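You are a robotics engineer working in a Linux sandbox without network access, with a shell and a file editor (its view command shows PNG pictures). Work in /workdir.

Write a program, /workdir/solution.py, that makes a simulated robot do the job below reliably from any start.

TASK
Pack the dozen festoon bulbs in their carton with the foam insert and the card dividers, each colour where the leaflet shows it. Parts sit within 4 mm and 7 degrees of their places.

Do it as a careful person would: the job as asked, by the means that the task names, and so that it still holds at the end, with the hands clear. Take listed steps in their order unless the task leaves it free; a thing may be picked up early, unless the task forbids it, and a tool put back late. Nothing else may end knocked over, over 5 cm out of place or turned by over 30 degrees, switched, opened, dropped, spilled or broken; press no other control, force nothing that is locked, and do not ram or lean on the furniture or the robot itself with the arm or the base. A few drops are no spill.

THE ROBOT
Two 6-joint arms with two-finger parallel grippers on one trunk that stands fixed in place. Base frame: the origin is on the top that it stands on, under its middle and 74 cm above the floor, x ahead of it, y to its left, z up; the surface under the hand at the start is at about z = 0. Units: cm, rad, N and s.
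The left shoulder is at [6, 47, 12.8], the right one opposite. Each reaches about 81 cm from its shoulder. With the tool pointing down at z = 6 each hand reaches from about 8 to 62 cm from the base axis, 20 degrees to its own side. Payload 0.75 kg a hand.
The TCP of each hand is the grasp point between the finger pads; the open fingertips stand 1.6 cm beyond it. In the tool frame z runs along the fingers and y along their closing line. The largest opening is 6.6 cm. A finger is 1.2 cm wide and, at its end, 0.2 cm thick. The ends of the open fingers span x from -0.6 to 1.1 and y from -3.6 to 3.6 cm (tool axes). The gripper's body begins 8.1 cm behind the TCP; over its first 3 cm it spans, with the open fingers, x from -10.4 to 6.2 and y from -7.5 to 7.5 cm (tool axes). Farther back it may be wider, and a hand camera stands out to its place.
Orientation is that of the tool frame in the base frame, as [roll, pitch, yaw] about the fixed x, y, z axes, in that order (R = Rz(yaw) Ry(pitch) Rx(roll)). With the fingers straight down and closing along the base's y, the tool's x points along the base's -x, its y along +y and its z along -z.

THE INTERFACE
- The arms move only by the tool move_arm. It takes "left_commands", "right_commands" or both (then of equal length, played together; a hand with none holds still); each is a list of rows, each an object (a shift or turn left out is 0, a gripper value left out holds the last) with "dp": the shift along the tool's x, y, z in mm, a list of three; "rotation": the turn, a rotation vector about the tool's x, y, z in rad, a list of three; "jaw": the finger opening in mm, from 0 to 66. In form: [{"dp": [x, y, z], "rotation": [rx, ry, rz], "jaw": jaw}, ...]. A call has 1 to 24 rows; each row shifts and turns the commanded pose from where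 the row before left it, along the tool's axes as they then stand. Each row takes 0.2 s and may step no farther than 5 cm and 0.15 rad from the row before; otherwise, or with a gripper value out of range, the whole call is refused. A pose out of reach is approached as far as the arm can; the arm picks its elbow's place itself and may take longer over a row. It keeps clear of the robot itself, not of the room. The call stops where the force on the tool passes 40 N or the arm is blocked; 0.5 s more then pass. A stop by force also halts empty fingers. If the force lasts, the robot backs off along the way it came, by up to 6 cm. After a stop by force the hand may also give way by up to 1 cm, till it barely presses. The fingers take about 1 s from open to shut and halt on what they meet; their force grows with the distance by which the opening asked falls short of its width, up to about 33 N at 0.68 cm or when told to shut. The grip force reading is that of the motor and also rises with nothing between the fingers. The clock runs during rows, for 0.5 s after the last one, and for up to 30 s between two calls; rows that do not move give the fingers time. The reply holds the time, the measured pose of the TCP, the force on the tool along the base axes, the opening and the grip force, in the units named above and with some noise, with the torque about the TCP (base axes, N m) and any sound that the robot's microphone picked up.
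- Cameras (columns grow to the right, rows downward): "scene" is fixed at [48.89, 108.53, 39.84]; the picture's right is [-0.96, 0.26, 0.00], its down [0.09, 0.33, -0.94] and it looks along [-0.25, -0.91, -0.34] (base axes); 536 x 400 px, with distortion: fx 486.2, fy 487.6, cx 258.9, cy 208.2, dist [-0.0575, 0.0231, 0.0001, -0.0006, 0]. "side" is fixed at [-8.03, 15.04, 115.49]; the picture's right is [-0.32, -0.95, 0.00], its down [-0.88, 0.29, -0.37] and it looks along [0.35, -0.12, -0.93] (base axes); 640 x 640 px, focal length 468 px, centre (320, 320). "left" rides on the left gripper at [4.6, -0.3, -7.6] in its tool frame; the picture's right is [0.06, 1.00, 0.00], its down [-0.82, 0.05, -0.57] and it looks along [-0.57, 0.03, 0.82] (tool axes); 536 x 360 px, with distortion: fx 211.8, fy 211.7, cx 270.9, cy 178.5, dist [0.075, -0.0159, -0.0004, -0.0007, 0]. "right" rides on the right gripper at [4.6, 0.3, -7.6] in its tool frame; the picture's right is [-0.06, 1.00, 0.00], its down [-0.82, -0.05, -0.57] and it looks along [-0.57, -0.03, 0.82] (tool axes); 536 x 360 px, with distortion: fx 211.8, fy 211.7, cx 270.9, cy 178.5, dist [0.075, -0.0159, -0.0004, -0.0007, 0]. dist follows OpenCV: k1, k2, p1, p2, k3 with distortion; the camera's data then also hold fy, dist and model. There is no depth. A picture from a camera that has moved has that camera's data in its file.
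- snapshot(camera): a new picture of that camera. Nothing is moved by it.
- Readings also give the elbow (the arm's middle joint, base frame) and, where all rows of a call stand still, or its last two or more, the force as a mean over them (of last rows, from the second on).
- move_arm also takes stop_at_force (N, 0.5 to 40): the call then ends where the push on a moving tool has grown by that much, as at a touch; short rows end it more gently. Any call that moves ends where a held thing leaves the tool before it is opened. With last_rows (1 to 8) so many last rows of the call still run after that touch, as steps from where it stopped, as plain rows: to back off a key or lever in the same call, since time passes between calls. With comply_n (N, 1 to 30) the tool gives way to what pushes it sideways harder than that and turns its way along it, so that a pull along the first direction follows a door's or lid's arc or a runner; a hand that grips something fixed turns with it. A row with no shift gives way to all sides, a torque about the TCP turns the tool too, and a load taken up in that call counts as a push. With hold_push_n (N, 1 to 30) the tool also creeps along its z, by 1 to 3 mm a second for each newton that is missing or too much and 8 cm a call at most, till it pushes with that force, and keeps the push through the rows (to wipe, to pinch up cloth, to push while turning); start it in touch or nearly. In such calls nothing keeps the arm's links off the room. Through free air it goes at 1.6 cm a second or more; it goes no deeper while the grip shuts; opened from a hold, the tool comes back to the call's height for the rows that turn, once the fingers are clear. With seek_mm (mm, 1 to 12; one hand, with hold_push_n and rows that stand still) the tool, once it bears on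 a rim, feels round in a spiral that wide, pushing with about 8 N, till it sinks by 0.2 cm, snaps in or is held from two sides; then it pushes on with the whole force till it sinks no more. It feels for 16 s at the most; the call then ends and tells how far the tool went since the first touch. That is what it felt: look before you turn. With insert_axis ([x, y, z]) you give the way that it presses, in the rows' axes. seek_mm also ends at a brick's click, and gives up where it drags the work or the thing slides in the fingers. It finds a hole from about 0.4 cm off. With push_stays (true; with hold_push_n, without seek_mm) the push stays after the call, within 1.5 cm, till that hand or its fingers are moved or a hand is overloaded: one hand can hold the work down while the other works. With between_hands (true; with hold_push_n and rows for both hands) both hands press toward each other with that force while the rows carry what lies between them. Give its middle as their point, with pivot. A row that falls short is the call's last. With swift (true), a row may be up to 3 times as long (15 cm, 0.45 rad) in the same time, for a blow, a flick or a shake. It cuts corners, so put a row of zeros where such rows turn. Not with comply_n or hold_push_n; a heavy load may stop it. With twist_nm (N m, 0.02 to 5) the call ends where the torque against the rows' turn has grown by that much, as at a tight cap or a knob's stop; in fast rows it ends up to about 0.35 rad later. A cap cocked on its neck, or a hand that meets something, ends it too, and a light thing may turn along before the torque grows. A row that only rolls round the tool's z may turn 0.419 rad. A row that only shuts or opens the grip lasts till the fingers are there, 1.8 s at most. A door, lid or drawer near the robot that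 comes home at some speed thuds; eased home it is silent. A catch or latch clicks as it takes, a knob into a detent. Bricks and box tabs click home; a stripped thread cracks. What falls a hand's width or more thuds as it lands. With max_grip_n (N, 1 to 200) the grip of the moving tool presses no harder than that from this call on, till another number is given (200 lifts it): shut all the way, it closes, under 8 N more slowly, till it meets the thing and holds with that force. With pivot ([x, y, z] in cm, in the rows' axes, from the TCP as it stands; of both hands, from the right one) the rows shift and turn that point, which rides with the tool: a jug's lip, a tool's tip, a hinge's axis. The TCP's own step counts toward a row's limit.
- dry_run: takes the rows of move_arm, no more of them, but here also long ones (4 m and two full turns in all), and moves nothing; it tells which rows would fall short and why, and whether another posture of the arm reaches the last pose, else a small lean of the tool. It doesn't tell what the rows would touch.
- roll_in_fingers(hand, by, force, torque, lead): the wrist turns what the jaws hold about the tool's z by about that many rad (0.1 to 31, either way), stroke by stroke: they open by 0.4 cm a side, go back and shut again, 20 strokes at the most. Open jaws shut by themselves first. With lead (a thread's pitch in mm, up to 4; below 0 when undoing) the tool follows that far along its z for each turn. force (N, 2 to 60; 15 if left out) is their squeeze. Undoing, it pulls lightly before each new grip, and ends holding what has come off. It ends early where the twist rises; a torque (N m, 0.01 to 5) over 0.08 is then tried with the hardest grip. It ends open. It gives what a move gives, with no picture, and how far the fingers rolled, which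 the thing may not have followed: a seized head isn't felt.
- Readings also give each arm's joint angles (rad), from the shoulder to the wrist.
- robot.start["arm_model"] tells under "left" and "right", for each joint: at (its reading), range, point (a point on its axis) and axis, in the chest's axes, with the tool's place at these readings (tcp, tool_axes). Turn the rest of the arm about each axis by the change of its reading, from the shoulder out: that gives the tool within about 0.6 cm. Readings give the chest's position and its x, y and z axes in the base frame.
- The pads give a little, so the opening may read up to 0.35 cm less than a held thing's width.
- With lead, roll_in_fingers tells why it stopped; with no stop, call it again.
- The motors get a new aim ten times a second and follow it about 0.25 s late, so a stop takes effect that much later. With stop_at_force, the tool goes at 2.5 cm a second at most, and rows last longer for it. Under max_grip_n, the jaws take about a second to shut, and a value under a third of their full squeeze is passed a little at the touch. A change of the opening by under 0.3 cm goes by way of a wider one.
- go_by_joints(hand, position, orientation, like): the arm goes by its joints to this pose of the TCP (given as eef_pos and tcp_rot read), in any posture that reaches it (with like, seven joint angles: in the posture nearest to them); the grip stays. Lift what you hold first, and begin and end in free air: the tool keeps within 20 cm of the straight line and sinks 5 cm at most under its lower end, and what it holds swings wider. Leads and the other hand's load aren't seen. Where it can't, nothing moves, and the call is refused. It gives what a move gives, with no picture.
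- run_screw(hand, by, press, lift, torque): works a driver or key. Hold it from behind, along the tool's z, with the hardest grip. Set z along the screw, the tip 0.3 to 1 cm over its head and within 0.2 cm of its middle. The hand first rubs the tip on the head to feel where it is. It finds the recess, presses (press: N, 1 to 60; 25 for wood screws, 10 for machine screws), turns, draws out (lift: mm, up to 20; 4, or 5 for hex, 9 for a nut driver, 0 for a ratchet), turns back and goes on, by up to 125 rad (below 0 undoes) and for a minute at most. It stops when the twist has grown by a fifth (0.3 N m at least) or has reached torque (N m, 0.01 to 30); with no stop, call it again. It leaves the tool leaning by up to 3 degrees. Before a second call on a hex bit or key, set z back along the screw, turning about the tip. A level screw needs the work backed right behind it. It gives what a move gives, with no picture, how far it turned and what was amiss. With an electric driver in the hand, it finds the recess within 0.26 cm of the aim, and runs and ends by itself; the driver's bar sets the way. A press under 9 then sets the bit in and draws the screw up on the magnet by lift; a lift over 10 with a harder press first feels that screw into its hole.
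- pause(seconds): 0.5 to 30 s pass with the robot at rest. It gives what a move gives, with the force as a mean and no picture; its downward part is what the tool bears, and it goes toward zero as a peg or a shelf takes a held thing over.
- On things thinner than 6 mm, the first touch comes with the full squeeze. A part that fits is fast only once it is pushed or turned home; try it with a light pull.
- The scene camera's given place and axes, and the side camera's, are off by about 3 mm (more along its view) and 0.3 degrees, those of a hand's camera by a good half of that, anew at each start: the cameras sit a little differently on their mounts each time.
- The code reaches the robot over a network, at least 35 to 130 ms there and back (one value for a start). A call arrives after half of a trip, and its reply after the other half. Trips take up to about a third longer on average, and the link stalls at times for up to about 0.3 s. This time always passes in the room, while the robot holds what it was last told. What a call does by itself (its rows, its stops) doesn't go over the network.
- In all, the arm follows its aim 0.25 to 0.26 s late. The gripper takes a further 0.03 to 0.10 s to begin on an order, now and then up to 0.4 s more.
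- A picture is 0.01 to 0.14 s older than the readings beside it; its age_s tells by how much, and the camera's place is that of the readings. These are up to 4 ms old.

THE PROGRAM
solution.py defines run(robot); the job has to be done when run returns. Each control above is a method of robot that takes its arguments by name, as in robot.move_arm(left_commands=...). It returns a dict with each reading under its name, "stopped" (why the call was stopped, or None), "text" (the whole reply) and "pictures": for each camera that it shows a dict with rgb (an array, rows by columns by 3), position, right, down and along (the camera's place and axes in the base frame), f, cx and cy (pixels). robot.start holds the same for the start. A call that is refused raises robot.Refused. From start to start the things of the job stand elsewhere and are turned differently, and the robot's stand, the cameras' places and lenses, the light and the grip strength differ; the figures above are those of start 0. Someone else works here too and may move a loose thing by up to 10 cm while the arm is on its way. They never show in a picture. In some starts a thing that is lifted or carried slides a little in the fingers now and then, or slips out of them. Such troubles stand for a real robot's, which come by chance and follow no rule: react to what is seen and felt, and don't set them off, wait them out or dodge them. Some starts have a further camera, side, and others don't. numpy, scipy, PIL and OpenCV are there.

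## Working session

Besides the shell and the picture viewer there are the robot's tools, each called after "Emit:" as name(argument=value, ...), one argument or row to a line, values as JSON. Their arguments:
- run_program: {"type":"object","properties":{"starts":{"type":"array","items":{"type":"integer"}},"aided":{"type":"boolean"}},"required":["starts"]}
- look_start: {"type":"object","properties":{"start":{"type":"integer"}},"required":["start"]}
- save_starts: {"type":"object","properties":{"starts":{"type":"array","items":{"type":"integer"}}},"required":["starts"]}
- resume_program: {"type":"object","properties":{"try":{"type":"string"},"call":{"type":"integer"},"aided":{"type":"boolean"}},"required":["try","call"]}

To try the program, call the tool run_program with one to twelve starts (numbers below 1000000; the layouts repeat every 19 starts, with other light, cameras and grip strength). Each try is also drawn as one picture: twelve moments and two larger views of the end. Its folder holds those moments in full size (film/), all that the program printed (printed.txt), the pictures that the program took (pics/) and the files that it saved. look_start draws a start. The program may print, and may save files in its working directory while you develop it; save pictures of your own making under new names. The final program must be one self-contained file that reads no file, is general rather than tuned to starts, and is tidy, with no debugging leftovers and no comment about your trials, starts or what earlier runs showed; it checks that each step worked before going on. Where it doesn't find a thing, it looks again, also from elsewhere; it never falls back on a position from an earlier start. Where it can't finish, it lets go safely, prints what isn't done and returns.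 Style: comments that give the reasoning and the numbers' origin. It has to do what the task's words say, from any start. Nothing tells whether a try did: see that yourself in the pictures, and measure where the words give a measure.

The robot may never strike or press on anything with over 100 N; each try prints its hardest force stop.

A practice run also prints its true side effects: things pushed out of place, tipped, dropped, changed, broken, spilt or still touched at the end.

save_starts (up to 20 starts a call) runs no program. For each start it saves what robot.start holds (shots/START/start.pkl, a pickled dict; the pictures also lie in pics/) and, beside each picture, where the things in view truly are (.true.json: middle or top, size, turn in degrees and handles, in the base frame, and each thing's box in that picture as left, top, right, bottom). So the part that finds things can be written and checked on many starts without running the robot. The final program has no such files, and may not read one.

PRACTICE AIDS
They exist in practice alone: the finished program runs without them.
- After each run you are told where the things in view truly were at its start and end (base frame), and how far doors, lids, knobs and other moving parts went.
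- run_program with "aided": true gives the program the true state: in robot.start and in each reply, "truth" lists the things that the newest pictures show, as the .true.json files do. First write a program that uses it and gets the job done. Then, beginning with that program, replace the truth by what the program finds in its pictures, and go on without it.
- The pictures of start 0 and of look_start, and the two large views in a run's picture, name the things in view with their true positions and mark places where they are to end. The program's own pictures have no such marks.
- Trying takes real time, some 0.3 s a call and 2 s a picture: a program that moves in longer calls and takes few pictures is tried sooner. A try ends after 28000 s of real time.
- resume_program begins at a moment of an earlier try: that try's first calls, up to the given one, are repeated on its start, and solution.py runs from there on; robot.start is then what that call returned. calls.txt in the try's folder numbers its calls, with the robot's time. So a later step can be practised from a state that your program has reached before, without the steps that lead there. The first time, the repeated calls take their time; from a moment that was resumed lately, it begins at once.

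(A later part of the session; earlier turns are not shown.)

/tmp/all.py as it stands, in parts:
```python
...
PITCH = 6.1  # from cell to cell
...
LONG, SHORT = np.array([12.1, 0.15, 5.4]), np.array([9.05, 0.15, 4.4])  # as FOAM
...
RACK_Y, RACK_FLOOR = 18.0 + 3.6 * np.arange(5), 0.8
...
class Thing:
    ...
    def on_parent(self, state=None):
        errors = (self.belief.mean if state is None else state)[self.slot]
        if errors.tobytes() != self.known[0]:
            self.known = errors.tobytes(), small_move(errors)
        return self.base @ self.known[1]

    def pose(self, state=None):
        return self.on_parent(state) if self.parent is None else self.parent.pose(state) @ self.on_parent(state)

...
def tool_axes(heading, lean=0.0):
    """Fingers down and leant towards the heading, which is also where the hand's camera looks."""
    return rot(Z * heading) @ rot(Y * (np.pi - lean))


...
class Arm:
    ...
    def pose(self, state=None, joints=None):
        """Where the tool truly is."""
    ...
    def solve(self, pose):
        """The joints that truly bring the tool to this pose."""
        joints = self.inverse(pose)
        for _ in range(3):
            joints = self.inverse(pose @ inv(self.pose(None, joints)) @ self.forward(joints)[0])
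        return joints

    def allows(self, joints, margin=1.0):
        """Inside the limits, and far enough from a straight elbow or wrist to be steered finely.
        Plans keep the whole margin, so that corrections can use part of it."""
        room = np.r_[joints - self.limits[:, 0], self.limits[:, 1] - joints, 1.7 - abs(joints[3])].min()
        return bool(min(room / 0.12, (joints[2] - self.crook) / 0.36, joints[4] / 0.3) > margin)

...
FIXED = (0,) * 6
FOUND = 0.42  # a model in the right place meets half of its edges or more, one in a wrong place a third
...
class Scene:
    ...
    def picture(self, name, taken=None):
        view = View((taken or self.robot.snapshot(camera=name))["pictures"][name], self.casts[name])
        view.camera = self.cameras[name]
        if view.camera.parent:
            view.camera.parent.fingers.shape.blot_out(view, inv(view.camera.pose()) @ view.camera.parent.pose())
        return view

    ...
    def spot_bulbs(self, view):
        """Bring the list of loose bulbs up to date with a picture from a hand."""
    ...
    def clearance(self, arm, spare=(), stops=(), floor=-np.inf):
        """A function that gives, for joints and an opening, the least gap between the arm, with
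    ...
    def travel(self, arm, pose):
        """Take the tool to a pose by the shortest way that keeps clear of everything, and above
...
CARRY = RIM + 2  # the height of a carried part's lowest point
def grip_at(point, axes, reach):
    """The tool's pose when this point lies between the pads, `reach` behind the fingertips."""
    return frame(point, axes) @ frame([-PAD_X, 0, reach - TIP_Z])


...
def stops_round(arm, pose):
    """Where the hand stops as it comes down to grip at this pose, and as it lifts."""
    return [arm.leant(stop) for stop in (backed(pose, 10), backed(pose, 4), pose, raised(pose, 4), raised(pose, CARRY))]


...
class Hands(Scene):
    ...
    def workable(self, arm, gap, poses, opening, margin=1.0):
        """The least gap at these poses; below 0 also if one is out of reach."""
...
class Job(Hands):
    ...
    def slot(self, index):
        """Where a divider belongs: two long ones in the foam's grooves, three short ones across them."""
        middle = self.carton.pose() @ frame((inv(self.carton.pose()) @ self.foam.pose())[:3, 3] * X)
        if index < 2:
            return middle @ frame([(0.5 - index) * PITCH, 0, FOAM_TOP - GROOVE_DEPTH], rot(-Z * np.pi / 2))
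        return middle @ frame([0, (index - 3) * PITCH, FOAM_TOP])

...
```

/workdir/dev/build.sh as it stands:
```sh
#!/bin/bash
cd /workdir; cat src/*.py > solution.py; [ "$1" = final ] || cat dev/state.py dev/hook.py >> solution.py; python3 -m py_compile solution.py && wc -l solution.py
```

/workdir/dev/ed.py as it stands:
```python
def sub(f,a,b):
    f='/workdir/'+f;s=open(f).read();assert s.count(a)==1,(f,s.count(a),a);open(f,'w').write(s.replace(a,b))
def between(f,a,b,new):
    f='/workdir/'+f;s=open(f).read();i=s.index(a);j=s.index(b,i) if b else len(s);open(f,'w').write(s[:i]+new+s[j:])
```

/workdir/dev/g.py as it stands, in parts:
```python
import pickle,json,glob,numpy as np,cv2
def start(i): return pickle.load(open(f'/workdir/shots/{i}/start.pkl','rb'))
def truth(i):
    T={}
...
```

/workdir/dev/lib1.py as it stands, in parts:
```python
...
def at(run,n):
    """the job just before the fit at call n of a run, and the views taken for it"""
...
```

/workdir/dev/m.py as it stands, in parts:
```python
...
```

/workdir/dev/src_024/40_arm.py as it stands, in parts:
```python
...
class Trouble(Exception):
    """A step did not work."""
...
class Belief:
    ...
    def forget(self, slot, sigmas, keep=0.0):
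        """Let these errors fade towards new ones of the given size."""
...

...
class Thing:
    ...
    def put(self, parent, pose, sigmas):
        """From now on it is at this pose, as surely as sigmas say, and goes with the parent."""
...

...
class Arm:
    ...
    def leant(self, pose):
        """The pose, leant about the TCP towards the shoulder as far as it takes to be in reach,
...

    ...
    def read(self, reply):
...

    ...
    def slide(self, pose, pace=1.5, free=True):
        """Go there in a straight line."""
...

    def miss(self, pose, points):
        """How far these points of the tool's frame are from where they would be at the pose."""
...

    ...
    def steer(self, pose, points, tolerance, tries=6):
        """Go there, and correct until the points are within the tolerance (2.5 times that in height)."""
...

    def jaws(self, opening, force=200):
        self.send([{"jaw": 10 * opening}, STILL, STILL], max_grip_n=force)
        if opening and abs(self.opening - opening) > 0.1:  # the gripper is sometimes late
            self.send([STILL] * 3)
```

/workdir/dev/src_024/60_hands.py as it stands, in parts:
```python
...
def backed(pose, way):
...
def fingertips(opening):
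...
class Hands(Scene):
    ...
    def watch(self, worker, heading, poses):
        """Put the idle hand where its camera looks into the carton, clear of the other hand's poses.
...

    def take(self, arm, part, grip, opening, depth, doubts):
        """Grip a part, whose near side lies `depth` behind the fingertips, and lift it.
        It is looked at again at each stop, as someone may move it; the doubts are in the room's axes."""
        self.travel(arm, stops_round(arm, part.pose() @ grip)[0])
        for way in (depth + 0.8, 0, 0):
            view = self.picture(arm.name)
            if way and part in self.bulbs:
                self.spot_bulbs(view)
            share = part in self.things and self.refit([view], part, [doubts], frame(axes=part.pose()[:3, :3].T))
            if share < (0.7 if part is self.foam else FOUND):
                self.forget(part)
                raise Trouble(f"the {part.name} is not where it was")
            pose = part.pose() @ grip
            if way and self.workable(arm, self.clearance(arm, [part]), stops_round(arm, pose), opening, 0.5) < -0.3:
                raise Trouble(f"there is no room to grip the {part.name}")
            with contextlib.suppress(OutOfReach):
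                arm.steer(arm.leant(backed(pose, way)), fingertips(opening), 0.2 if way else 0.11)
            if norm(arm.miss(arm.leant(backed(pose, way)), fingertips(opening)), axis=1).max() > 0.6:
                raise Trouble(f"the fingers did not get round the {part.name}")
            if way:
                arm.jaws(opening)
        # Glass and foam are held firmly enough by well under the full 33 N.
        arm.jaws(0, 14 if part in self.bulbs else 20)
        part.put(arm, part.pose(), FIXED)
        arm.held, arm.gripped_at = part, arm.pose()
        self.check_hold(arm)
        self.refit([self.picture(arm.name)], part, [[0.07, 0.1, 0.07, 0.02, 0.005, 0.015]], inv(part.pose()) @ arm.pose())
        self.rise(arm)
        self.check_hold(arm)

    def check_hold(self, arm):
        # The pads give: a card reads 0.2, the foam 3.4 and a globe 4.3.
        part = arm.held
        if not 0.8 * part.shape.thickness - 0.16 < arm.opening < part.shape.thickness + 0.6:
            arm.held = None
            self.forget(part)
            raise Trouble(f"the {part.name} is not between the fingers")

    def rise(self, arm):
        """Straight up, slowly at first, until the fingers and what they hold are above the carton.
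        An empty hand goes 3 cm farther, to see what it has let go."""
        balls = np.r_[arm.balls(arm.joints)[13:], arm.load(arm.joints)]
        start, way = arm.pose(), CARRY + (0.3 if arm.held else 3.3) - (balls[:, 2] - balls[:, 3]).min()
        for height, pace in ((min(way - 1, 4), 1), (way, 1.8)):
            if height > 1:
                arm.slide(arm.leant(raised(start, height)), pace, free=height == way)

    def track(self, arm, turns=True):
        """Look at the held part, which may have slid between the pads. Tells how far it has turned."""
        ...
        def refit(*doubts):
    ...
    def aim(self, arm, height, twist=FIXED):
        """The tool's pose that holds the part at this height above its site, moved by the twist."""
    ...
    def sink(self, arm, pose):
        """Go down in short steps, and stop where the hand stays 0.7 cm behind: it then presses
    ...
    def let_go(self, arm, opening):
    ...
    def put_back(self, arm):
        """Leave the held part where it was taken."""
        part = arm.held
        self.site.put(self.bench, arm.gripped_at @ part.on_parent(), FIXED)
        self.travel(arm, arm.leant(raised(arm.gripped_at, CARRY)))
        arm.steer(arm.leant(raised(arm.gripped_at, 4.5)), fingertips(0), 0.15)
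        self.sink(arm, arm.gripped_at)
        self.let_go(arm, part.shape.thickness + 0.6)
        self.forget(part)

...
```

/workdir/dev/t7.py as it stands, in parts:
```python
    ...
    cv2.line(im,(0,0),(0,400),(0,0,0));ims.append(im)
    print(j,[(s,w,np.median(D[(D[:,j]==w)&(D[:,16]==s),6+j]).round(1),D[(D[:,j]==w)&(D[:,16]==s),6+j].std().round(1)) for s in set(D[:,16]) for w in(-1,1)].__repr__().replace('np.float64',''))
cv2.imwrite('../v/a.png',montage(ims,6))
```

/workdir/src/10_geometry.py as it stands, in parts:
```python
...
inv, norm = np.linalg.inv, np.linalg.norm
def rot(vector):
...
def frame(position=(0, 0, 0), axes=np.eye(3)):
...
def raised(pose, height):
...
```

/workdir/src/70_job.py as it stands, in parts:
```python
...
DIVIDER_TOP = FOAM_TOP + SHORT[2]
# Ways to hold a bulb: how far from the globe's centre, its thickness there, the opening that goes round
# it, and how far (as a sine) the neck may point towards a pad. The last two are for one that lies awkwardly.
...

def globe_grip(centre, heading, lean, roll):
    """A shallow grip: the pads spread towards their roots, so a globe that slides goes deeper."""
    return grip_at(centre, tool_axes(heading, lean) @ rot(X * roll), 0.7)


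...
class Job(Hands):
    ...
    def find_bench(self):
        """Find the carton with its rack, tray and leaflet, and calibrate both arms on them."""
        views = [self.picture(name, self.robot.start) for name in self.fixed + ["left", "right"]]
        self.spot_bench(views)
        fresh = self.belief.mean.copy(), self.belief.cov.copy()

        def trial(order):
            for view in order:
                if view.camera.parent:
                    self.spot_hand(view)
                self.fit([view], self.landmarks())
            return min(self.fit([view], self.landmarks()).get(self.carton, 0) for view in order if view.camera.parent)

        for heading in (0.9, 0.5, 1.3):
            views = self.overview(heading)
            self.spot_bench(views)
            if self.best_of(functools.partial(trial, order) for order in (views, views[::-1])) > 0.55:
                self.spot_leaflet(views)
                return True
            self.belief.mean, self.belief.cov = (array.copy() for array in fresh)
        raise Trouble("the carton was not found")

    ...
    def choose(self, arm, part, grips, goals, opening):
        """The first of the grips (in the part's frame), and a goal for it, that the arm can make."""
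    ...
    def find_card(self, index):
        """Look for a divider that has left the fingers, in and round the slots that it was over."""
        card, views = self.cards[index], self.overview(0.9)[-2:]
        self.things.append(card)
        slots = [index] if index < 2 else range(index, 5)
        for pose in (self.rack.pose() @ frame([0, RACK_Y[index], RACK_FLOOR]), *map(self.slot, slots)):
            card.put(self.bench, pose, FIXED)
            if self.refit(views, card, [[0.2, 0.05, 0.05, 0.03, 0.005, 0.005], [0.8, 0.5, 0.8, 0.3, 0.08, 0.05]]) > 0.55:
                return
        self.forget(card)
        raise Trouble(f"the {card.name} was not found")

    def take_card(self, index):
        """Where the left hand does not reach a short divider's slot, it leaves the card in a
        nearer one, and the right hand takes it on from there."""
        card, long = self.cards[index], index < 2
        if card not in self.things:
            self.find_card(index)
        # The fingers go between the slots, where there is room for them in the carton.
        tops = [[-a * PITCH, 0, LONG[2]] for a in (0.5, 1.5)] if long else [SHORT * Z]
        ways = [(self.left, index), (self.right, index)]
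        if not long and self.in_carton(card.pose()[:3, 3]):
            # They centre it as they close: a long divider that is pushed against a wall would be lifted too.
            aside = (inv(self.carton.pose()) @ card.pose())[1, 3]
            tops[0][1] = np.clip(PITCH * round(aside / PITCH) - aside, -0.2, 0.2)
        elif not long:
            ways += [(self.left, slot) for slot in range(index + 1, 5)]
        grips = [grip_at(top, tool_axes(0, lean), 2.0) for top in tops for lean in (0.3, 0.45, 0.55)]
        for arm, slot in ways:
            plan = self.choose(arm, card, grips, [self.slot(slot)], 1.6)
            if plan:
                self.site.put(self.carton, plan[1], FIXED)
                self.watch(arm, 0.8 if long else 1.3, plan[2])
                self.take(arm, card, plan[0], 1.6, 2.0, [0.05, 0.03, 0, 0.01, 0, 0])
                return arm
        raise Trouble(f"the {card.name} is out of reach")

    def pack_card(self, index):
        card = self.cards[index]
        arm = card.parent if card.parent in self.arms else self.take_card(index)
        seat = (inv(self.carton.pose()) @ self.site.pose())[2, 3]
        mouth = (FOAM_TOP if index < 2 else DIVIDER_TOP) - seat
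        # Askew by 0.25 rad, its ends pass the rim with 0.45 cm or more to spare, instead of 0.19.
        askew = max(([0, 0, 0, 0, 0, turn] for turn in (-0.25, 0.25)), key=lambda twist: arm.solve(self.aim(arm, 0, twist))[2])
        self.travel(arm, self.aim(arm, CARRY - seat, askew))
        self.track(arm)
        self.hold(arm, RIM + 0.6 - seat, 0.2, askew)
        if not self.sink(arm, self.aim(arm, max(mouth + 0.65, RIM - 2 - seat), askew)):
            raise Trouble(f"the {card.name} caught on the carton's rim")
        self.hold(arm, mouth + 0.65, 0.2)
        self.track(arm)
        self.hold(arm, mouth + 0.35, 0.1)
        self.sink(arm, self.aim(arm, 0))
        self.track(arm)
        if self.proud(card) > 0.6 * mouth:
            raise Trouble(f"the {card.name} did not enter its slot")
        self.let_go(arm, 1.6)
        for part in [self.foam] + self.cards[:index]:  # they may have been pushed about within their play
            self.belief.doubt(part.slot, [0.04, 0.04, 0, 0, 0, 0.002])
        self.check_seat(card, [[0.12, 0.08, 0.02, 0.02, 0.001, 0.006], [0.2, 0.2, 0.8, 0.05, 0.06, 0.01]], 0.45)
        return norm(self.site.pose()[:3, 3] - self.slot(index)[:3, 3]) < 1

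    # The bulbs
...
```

View /tmp/a.png

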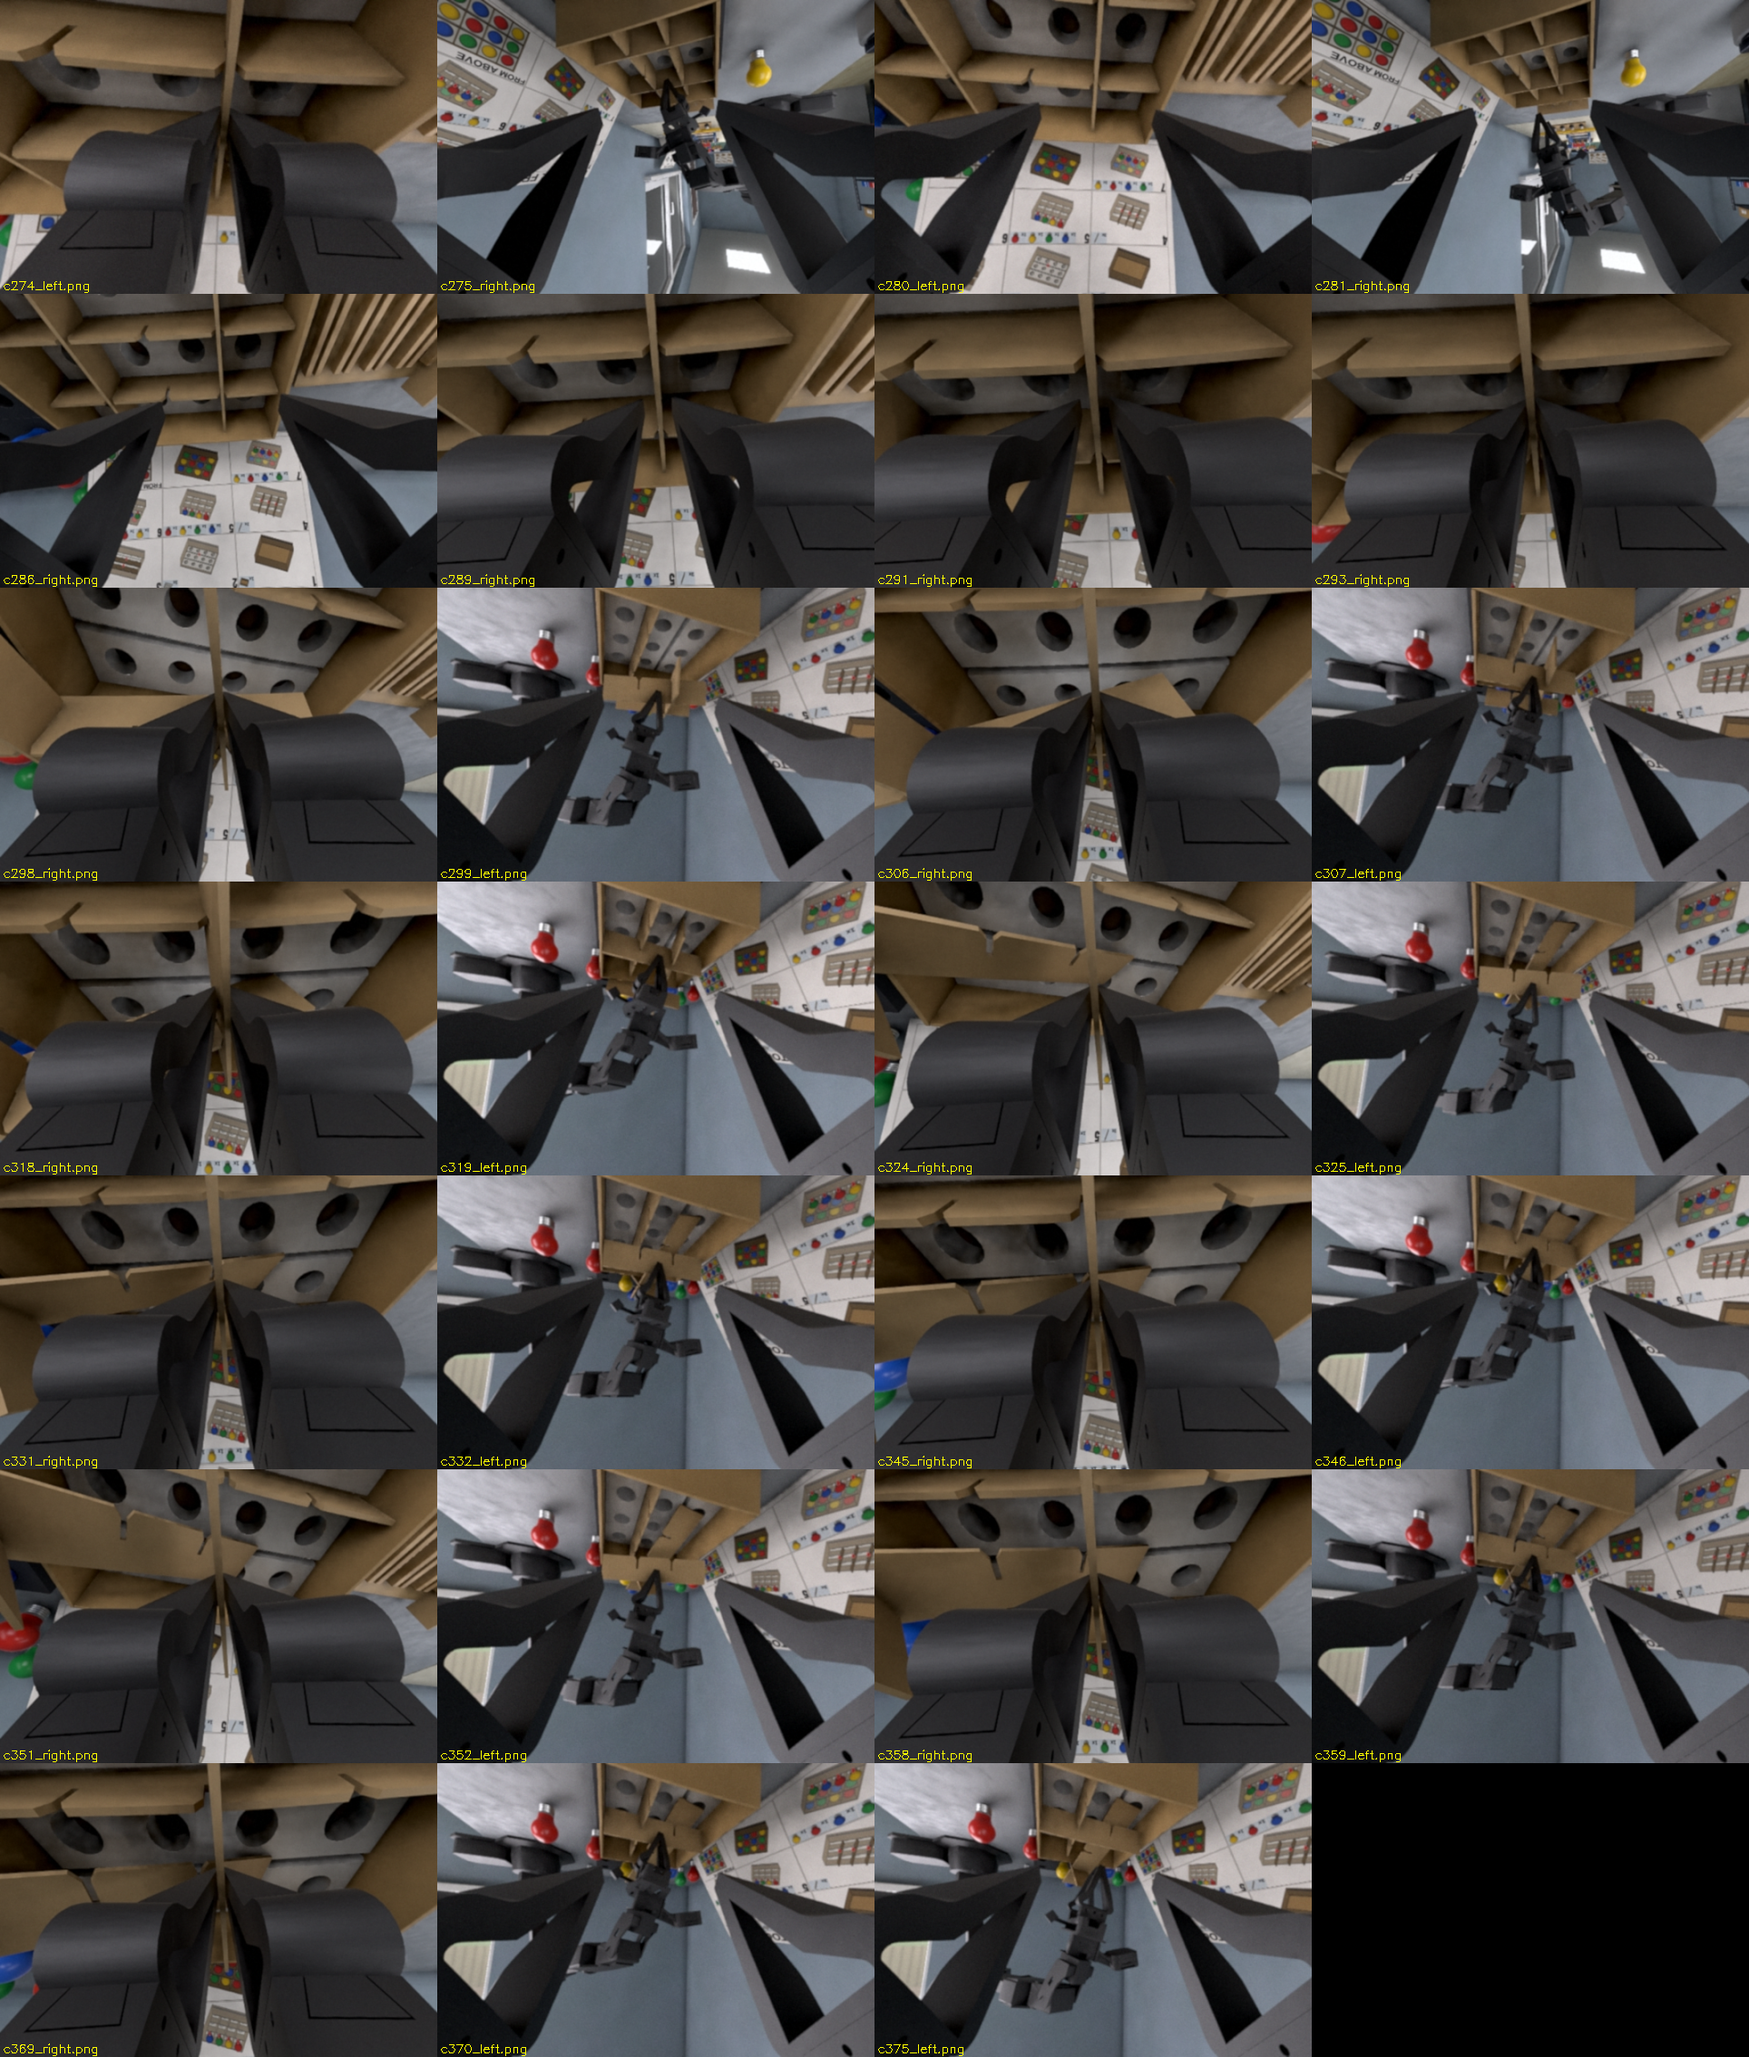

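```bash
cd /workdir/dev; cat > t45.py <<'E'
from lib1 import *
for run in ('023_start84','023_start91','023_start85'):
    d=glob.glob(f'/workdir/runs/{run}')[0]
    n=[int(l.split()[0]) for l in open(d+'/log.txt') if '> take_card 2' in l][0]
    J,V=at(run,n);L,R=J.arms;print(run,J.bench.pose()[:3,3]);about=frame(axes=rot(Z*np.pi))
    for idx in (2,3):
        card=J.cards[idx];gap=J.clearance(L,(card,R))
        print(' rack',idx,[(a,l,round(J.workable(L,gap,stops_round(L,card.pose()@grip_at([a,0,SHORT[2]],tool_axes(0,l),2.)),1.6),1)) for a in(-7.5,-8.2) for l in(.55,.7,.8,.9,1.)])
        gap=J.clearance(R,(card,L))
        print(' slot',idx,[(l,round(J.workable(R,gap,[raised(J.slot(idx),h)@grip_at(SHORT*Z,tool_axes(0,l),2.) for h in(0,8)],1.6),2)) for l in(.3,.45,.55,.65)])
    card=J.cards[2];H=frame([30,0,CARRY+2],rot(-Z*np.pi/2))
    for a,l,lr in itertools.product((-7.5,-8.2),(.7,.8,.9),(.45,.55)):
        L.joints=L.solve(H@grip_at([a,0,SHORT[2]],tool_axes(0,l),2.));L.opening=.2
        gap=J.clearance(R,(card,));S=stops_round(R,H@about@grip_at(SHORT*Z,tool_axes(0,lr),2.))
        if run.endswith('84'): print('  ',a,l,lr,L.allows(L.joints),L.joints,[round(J.workable(R,gap,[s],1.6)+1.5,1) for s in S])
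    print(R.solve(S[2]))
E
OMP_NUM_THREADS=1 python3 t45.py | sed 's/np.float64//g'
```

```text
023_start84 [35.982 -7.057  0.   ]
 rack 2 [(-7.5, 0.55, (0.7)), (-7.5, 0.7, (0.8)), (-7.5, 0.8, (0.9)), (-7.5, 0.9, (1.0)), (-7.5, 1.0, (1.1)), (-8.2, 0.55, (0.7)), (-8.2, 0.7, (0.8)), (-8.2, 0.8, (0.9)), (-8.2, 0.9, (1.0)), (-8.2, 1.0, (1.2))]
 slot 2 [(0.3, (1.17)), (0.45, (0.87)), (0.55, (0.65)), (0.65, (0.41))]
 rack 3 [(-7.5, 0.55, (0.7)), (-7.5, 0.7, (0.8)), (-7.5, 0.8, (0.9)), (-7.5, 0.9, (1.0)), (-7.5, 1.0, (1.1)), (-8.2, 0.55, (0.7)), (-8.2, 0.7, (0.8)), (-8.2, 0.8, (0.9)), (-8.2, 0.9, (1.0)), (-8.2, 1.0, (1.2))]
 slot 3 [(0.3, (1.17)), (0.45, (0.87)), (0.55, (0.65)), (0.65, (0.41))]
   -7.5 0.7 0.45 True [-0.858  0.048  1.868 -0.669  0.73   1.016] [(6.3), (1.0), (-1.5), (-0.3), (3.7)]
   -7.5 0.7 0.55 True [-0.858  0.048  1.868 -0.669  0.73   1.016] [(7.9), (2.6), (-0.1), (1.0), (4.1)]
   -7.5 0.8 0.45 True [-0.83   0.031  1.937 -0.857  0.672  1.199] [(7.4), (2.3), (-0.1), (0.9), (5.1)]
   -7.5 0.8 0.55 True [-0.83   0.031  1.937 -0.857  0.672  1.199] [(9.1), (4.0), (1.3), (2.3), (5.5)]
   -7.5 0.9 0.45 True [-0.804  0.022  2.001 -1.072  0.64   1.411] [(8.7), (3.7), (1.3), (2.3), (6.5)]
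   -7.5 0.9 0.55 True [-0.804  0.022  2.001 -1.072  0.64   1.411] [(10.4), (5.4), (2.7), (3.7), (6.9)]
   -8.2 0.7 0.45 True [-0.845  0.032  1.889 -0.677  0.734  1.033] [(6.8), (1.6), (-0.8), (0.3), (4.4)]
   -8.2 0.7 0.55 True [-0.845  0.032  1.889 -0.677  0.734  1.033] [(8.4), (3.2), (0.6), (1.6), (4.8)]
   -8.2 0.8 0.45 True [-0.816  0.015  1.956 -0.864  0.679  1.216] [(8.0), (3.0), (0.6), (1.5), (5.8)]
   -8.2 0.8 0.55 True [-0.816  0.015  1.956 -0.864  0.679  1.216] [(9.7), (4.6), (2.0), (2.9), (6.2)]
   -8.2 0.9 0.45 True [-0.789  0.007  2.02  -1.077  0.65   1.426] [(9.2), (4.4), (2.0), (2.9), (7.2)]
   -8.2 0.9 0.55 True [-0.789  0.007  2.02  -1.077  0.65   1.426] [(11.0), (6.1), (3.4), (4.3), (7.5)]
[ 1.004  0.306  1.459  0.343  0.927 -0.706]
023_start91 [35.948 -6.845  0.   ]
 rack 2 [(-7.5, 0.55, (0.7)), (-7.5, 0.7, (0.8)), (-7.5, 0.8, (0.9)), (-7.5, 0.9, (1.1)), (-7.5, 1.0, (1.1)), (-8.2, 0.55, (0.7)), (-8.2, 0.7, (0.8)), (-8.2, 0.8, (0.9)), (-8.2, 0.9, (1.1)), (-8.2, 1.0, (1.2))]
 slot 2 [(0.3, (1.16)), (0.45, (0.87)), (0.55, (0.65)), (0.65, (0.41))]
 rack 3 [(-7.5, 0.55, (0.7)), (-7.5, 0.7, (0.8)), (-7.5, 0.8, (0.9)), (-7.5, 0.9, (1.0)), (-7.5, 1.0, (1.0)), (-8.2, 0.55, (0.7)), (-8.2, 0.7, (0.8)), (-8.2, 0.8, (0.9)), (-8.2, 0.9, (1.0)), (-8.2, 1.0, (1.2))]
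 slot 3 [(0.3, (1.16)), (0.45, (0.87)), (0.55, (0.65)), (0.65, (0.41))]
[ 1.033  0.294  1.465  0.274  0.89  -0.644]
023_start85 [36.119 -2.157  0.   ]
 rack 2 [(-7.5, 0.55, (0.7)), (-7.5, 0.7, (0.8)), (-7.5, 0.8, (0.9)), (-7.5, 0.9, (1.1)), (-7.5, 1.0, (1.1)), (-8.2, 0.55, (0.7)), (-8.2, 0.7, (0.8)), (-8.2, 0.8, (0.9)), (-8.2, 0.9, (1.1)), (-8.2, 1.0, (1.2))]
 slot 2 [(0.3, (1.16)), (0.45, (0.87)), (0.55, (0.65)), (0.65, (0.41))]
 rack 3 [(-7.5, 0.55, (0.7)), (-7.5, 0.7, (0.8)), (-7.5, 0.8, (0.9)), (-7.5, 0.9, (1.0)), (-7.5, 1.0, (1.1)), (-8.2, 0.55, (0.7)), (-8.2, 0.7, (0.8)), (-8.2, 0.8, (0.9)), (-8.2, 0.9, (1.0)), (-8.2, 1.0, (1.2))]
 slot 3 [(0.3, (1.16)), (0.45, (0.87)), (0.55, (0.65)), (0.65, (0.41))]
[ 0.998  0.323  1.424  0.32   0.988 -0.728]
```

```bash
cd /workdir; diff -rq src dev/src_024; python3 - <<'E'
exec(open('dev/ed.py').read())
f='src/60_hands.py'
between(f,'    def take(self, arm','    def rise(self','''    def take(self, arm, part, grip, opening, depth, doubts):
        """Grip a part, whose near side lies `depth` behind the fingertips, and lift it.
        It is looked at again at each stop, as someone may move it; the doubts are in the room's axes."""
        handed = part is arm.other.held
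        self.travel(arm, stops_round(arm, part.pose() @ grip)[0])
        for way in (depth + 0.8, 0, 0):
            view = self.picture(arm.name)
            if way and part in self.bulbs:
                self.spot_bulbs(view)
            share = part in self.things and self.refit([view], part, [doubts], frame(axes=part.pose()[:3, :3].T))
            if share < (0.7 if part is self.foam else FOUND) and not handed:
                self.forget(part)
                raise Trouble(f"the {part.name} is not where it was")
            pose = part.pose() @ grip
            if way and self.workable(arm, self.clearance(arm, [part]), stops_round(arm, pose), opening, 0.5) < -0.3:
                raise Trouble(f"there is no room to grip the {part.name}")
            with contextlib.suppress(OutOfReach):
                arm.steer(arm.leant(backed(pose, way)), fingertips(opening), 0.2 if way else 0.11)
            if norm(arm.miss(arm.leant(backed(pose, way)), fingertips(opening)), axis=1).max() > 0.6:
                raise Trouble(f"the fingers did not get round the {part.name}")
            if way:
                arm.jaws(opening)
        # Glass and foam are held firmly enough by well under the full 33 N.
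        arm.jaws(0, 14 if part in self.bulbs else 20)
        if handed and not arm.grips(part):
            raise Trouble(f"the {arm.name} hand missed the {part.name}")
        part.put(arm, part.pose(), FIXED)
        arm.held, arm.gripped_at = part, arm.pose()
        if handed:
            arm.other.held = None
            arm.other.jaws(opening)
            arm.other.slide(backed(arm.other.pose(), 7))
        self.check_hold(arm)
        self.refit([self.picture(arm.name)], part, [[0.07, 0.1, 0.07, 0.02, 0.005, 0.015]], inv(part.pose()) @ arm.pose())
        self.rise(arm)
        self.check_hold(arm)

    def check_hold(self, arm):
        part = arm.held
        if not arm.grips(part):
            arm.held = None
            self.forget(part)
            raise Trouble(f"the {part.name} is not between the fingers")

''')
f='src/40_arm.py'
sub(f,'''    def jaws(self''','''    def grips(self, part):
        # The pads give: a card reads 0.2, the foam 3.4 and a globe 4.3.
        return 0.8 * part.shape.thickness - 0.16 < self.opening < part.shape.thickness + 0.6

    def jaws(self''')
f='src/70_job.py'
sub(f,'''        """Look for a divider that has left the fingers, in and round the slots that it was over."""''','''        """Look for a divider that has left the fingers, in and round its slots in the rack and the carton."""''')
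sub(f,'''        slots = [index] if index < 2 else range(index, 5)
        for pose in (self.rack.pose() @ frame([0, RACK_Y[index], RACK_FLOOR]), *map(self.slot, slots)):''','''        for pose in (self.rack.pose() @ frame([0, RACK_Y[index], RACK_FLOOR]), self.slot(index)):''')
between(f,'    def take_card(self','        seat = (inv(','''    def take_card(self, index):
        """Take a divider with a hand that also reaches its slot. Failing that, the left hand takes
        it by one end, to hold it out over the carton for the right one."""
        card, long = self.cards[index], index < 2
        if card not in self.things:
            self.find_card(index)
        # The fingers go between the slots, where there is room for them in the carton.
        tops = [[-a * PITCH, 0, LONG[2]] for a in (0.5, 1.5)] if long else [SHORT * Z]
        grips = [card_grip(top, lean) for top in tops for lean in (0.3, 0.45, 0.55)]
        ways = [(arm, grips, self.carton, self.slot(index)) for arm in self.arms]
        if not long:
            held_out = self.carton.pose() @ frame([-3, 2, CARRY + 1], rot(-Z * np.pi / 2))
            ways.append((self.left, [GIVING], self.bench, held_out))
        for arm, grips, ground, goal in ways:
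            plan = self.choose(arm, card, grips, [goal], AJAR)
            if plan:
                self.site.put(ground, goal, FIXED)
                self.watch(arm, 0.8 if long or ground is self.bench else 1.3, plan[2])
                self.take(arm, card, plan[0], AJAR, CARD_DEPTH, [0.05, 0.03, 0, 0.01, 0, 0])
                return
        raise Trouble(f"the {card.name} is out of reach")

    def hand_over(self, index):
        card, arm = self.cards[index], self.right
        if card is self.left.held:
            self.travel(self.left, self.aim(self.left, 0))
            self.track(self.left)
            self.take(arm, card, TAKING, AJAR + 0.6, CARD_DEPTH, [0.05, 0.03, 0.03, 0, 0.01, 0.01])
        self.site.put(self.carton, self.slot(index) @ END_FOR_END, FIXED)
        arm.gripped_at = self.aim(arm, 0)  # it cannot be put back into the air
        self.watch(arm, 1.3, [arm.pose(), arm.gripped_at])

    def pack_card(self, index):
        card = self.cards[index]
        if card.parent not in self.arms:
            self.take_card(index)
        if self.site.parent is self.bench:
            self.hand_over(index)
        arm = card.parent
''')
sub(f,'self.let_go(arm, 1.6)','self.let_go(arm, AJAR)')
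sub(f,'''        return norm(self.site.pose()[:3, 3] - self.slot(index)[:3, 3]) < 1
''','''        return True
''')
sub(f,'''def globe_grip(''','''def card_grip(top, lean):
    return grip_at(top, tool_axes(0, lean), CARD_DEPTH)


# The grips for passing a short divider on. So leant apart, the hands' camera housings keep 4 cm between them.
END_FOR_END = frame(axes=rot(Z * np.pi))
GIVING, TAKING = card_grip(SHORT * Z - 7.8 * X, 1.0), END_FOR_END @ card_grip(SHORT * Z, 0.55)


def globe_grip(''')
sub(f,'''# Ways to hold a bulb''','''AJAR, CARD_DEPTH = 1.6, 2.0  # the opening that fits between racked dividers, and how deep one is gripped
# Ways to hold a bulb''')
E
grep -n -A3 "def rise\|seat = (inv" src/60_hands.py src/70_job.py | head -20; cat dev/sim.py; cat /tmp/mc1.txt | grep None; wc -l /tmp/mc1.txt
```

```text
src/60_hands.py:96:    def rise(self, arm):
src/60_hands.py-97-        """Straight up, slowly at first, until the fingers and what they hold are above the carton.
src/60_hands.py-98-        An empty hand goes 3 cm farther, to see what it has let go."""
src/60_hands.py-99-        balls = np.r_[arm.balls(arm.joints)[13:], arm.load(arm.joints)]
--
src/70_job.py:214:        seat = (inv(self.carton.pose()) @ self.site.pose())[2, 3]
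src/70_job.py-215-        mouth = (FOAM_TOP if index < 2 else DIVIDER_TOP) - seat
src/70_job.py-216-        # Askew by 0.25 rad, its ends pass the rim with 0.45 cm or more to spare, instead of 0.19.
src/70_job.py-217-        askew = max(([0, 0, 0, 0, 0, turn] for turn in (-0.25, 0.25)), key=lambda twist: arm.solve(self.aim(arm, 0, twist))[2])
# kinematic dry run: no pictures after the start, perfect moves; tests planning only
import lib1
from lib1 import *
class Dry(Fake):
    def __init__(s,i):
        s.start=start(i);s.r={k:v for k,v in s.start.items()};s.n=0;s.rows=0
        s.T={h:frame(s.r[h+'_eef_pos'],Rotation.from_euler('xyz',s.r[h+'_tcp_rot']).as_matrix()) for h in('left','right')}
    def snapshot(s,camera): return s.start
    def dry_run(s,**k):
        (h,rows),=k.items();h=h.split('_')[0];T=s.T[h];P=[];s.dry=getattr(s,'dry',0)+1
        for row in rows: T=T@frame(np.array(row['dp'])/10,rot(row['rotation']));P.append(T)
        return {'text':'ok' if min(map(getattr(s.J,h).berth,P[-5:]))>10.9 else 'fall short'}
    def move_arm(s,**k):
        s.n+=1
        for h in s.T:
            for row in k.get(h+'_commands',[]):
                dp,ro=np.array(row.get('dp',[0,0,0]))/10,row.get('rotation',[0,0,0]);assert norm(dp)<5 and norm(ro)<.15
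                s.T[h]=s.T[h]@frame(dp,rot(ro));s.rows+=1
                if 'jaw' in row: s.r[h+'_gripper_width']=row['jaw']/10 or s.width
            s.r[h+'_eef_pos']=s.T[h][:3,3];s.r[h+'_tcp_rot']=Rotation.from_matrix(s.T[h][:3,:3]).as_euler('xyz')
        return s.r
LY5,LY13=0,1.57
Arm.lag=lambda *a:0
def make(i):
    R=Dry(i);R.r['text']='';R.J=J=Job(R);V=[J.picture(n,R.start) for n in J.fixed+['left','right']]
    J.spot_bench(V);J.spot_foam(V[:-2])
    for v in V: J.fit([v],J.landmarks())
    J.spot_leaflet(V)
    J.find_foam=lambda:0;J.fit=lambda views,things:{t:1 for t in things};J.picture=lambda n,t=None:V[-1];J.spot_bulbs=lambda v:None
    J.read_chart=lambda v:[0,1,2,3,2,3,0,1,1,0,3,2]
    for c,p,ax in pickle.load(open('bulbs.pkl','rb'))[i%19]:
        if p[2]<3: ax=rot(Z*{5:LY5,13:LY13}[i%19])@rot(Y*LYING);p=p+1.65*ax[:,2]
        b=J.add(COLOURS[c]+' bulb',BulbShape(c),J.bench,frame(p-origin(i)-[0,3,0],ax));b.seen_from=30
    tk=J.take
    def take(arm,part,*a,**k): R.width={'f':3.44,'l':.19,'s':.19}.get(part.name[0],4.4);return tk(arm,part,*a,**k)
    J.take=take
    return R,J
if __name__=='__main__':
  for i in map(int,sys.argv[1:]):
    R,J=make(i);t=time.time();J.survey=lambda w:0;import traceback;lib1.print=lambda *a:print(i,*a,[f.name for f in traceback.extract_tb(sys.exc_info()[2])]);sb=J.set_down;J.likeliest_axis=lambda *a:(Z,0)
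    J.set_down=lambda arm:(sb(arm),print(i,'stand',arm.name,J.site.pose()[:3,3].round()))
    for what,*st in J.steps(J.read_chart(0)):
        if not J.persist(*st,tries=3): print(i,'FAILED',what)
    print(i,'done',R.n,R.rows,getattr(R,'dry',0),'%.0f s'%(time.time()-t),flush=True)
023_start87 501 0 [-19.4 -40. ] 155 room 2.3 (None, 27.0)
023_start91 635 3 [-33.9 -30.5] 183 room 1.0 (None, 28.6)
65 /tmp/mc1.txt
```

```bash
cd /workdir; python3 - <<'E'
exec(open('dev/ed.py').read())
f='src/60_hands.py'
sub(f,'''        self.site.put(self.bench, arm.gripped_at @ part.on_parent(), FIXED)
        self.travel''','''        self.travel''')
sub(f,'''        self.sink(arm, arm.gripped_at)
''','''        self.sink(arm, arm.gripped_at)
        self.site.put(self.bench, arm.gripped_at @ part.on_parent(), FIXED)
''')
sub('src/70_job.py','# it cannot be put back into the air','# if it has to be left somewhere, then there and not in the air')
E
cd dev; export OMP_NUM_THREADS=1; sed -i 's/^    for what,\*st in J.steps(J.read_chart(0)):/    for what,*st in itertools.islice(J.steps(J.read_chart(0)),int(__import__("os").environ.get("N",99))):/' sim.py; N=6 timeout 500 python3 sim.py 0 1 2 3 4 5 6 7 8 9 10 11 12 13 14 15 16 17 18 2>&1 | tail -40
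```

```text
0 done 173 839 0 7 s
1 done 172 792 0 5 s
2 done 172 792 0 5 s
3 done 190 937 0 16 s
4 done 188 934 0 19 s
5 done 190 949 0 17 s
6 done 173 800 0 7 s
7 done 190 962 0 19 s
8 done 204 1070 0 27 s
9 done 188 938 0 17 s
10 done 190 961 0 18 s
11 done 171 805 0 7 s
12 done 173 807 0 6 s
13 done 190 949 0 19 s
14 done 189 928 0 17 s
15 done 204 1063 0 25 s
16 done 191 963 0 18 s
17 done 190 966 0 19 s
18 done 188 935 0 18 s
```

```bash
cd /workdir; cat >> dev/hook.py <<'E'
STEPS=6
_steps=Job.steps
Job.steps=lambda self,chart:itertools.islice(_steps(self,chart),STEPS)
E
dev/build.sh
```

```text
2087 solution.py
```

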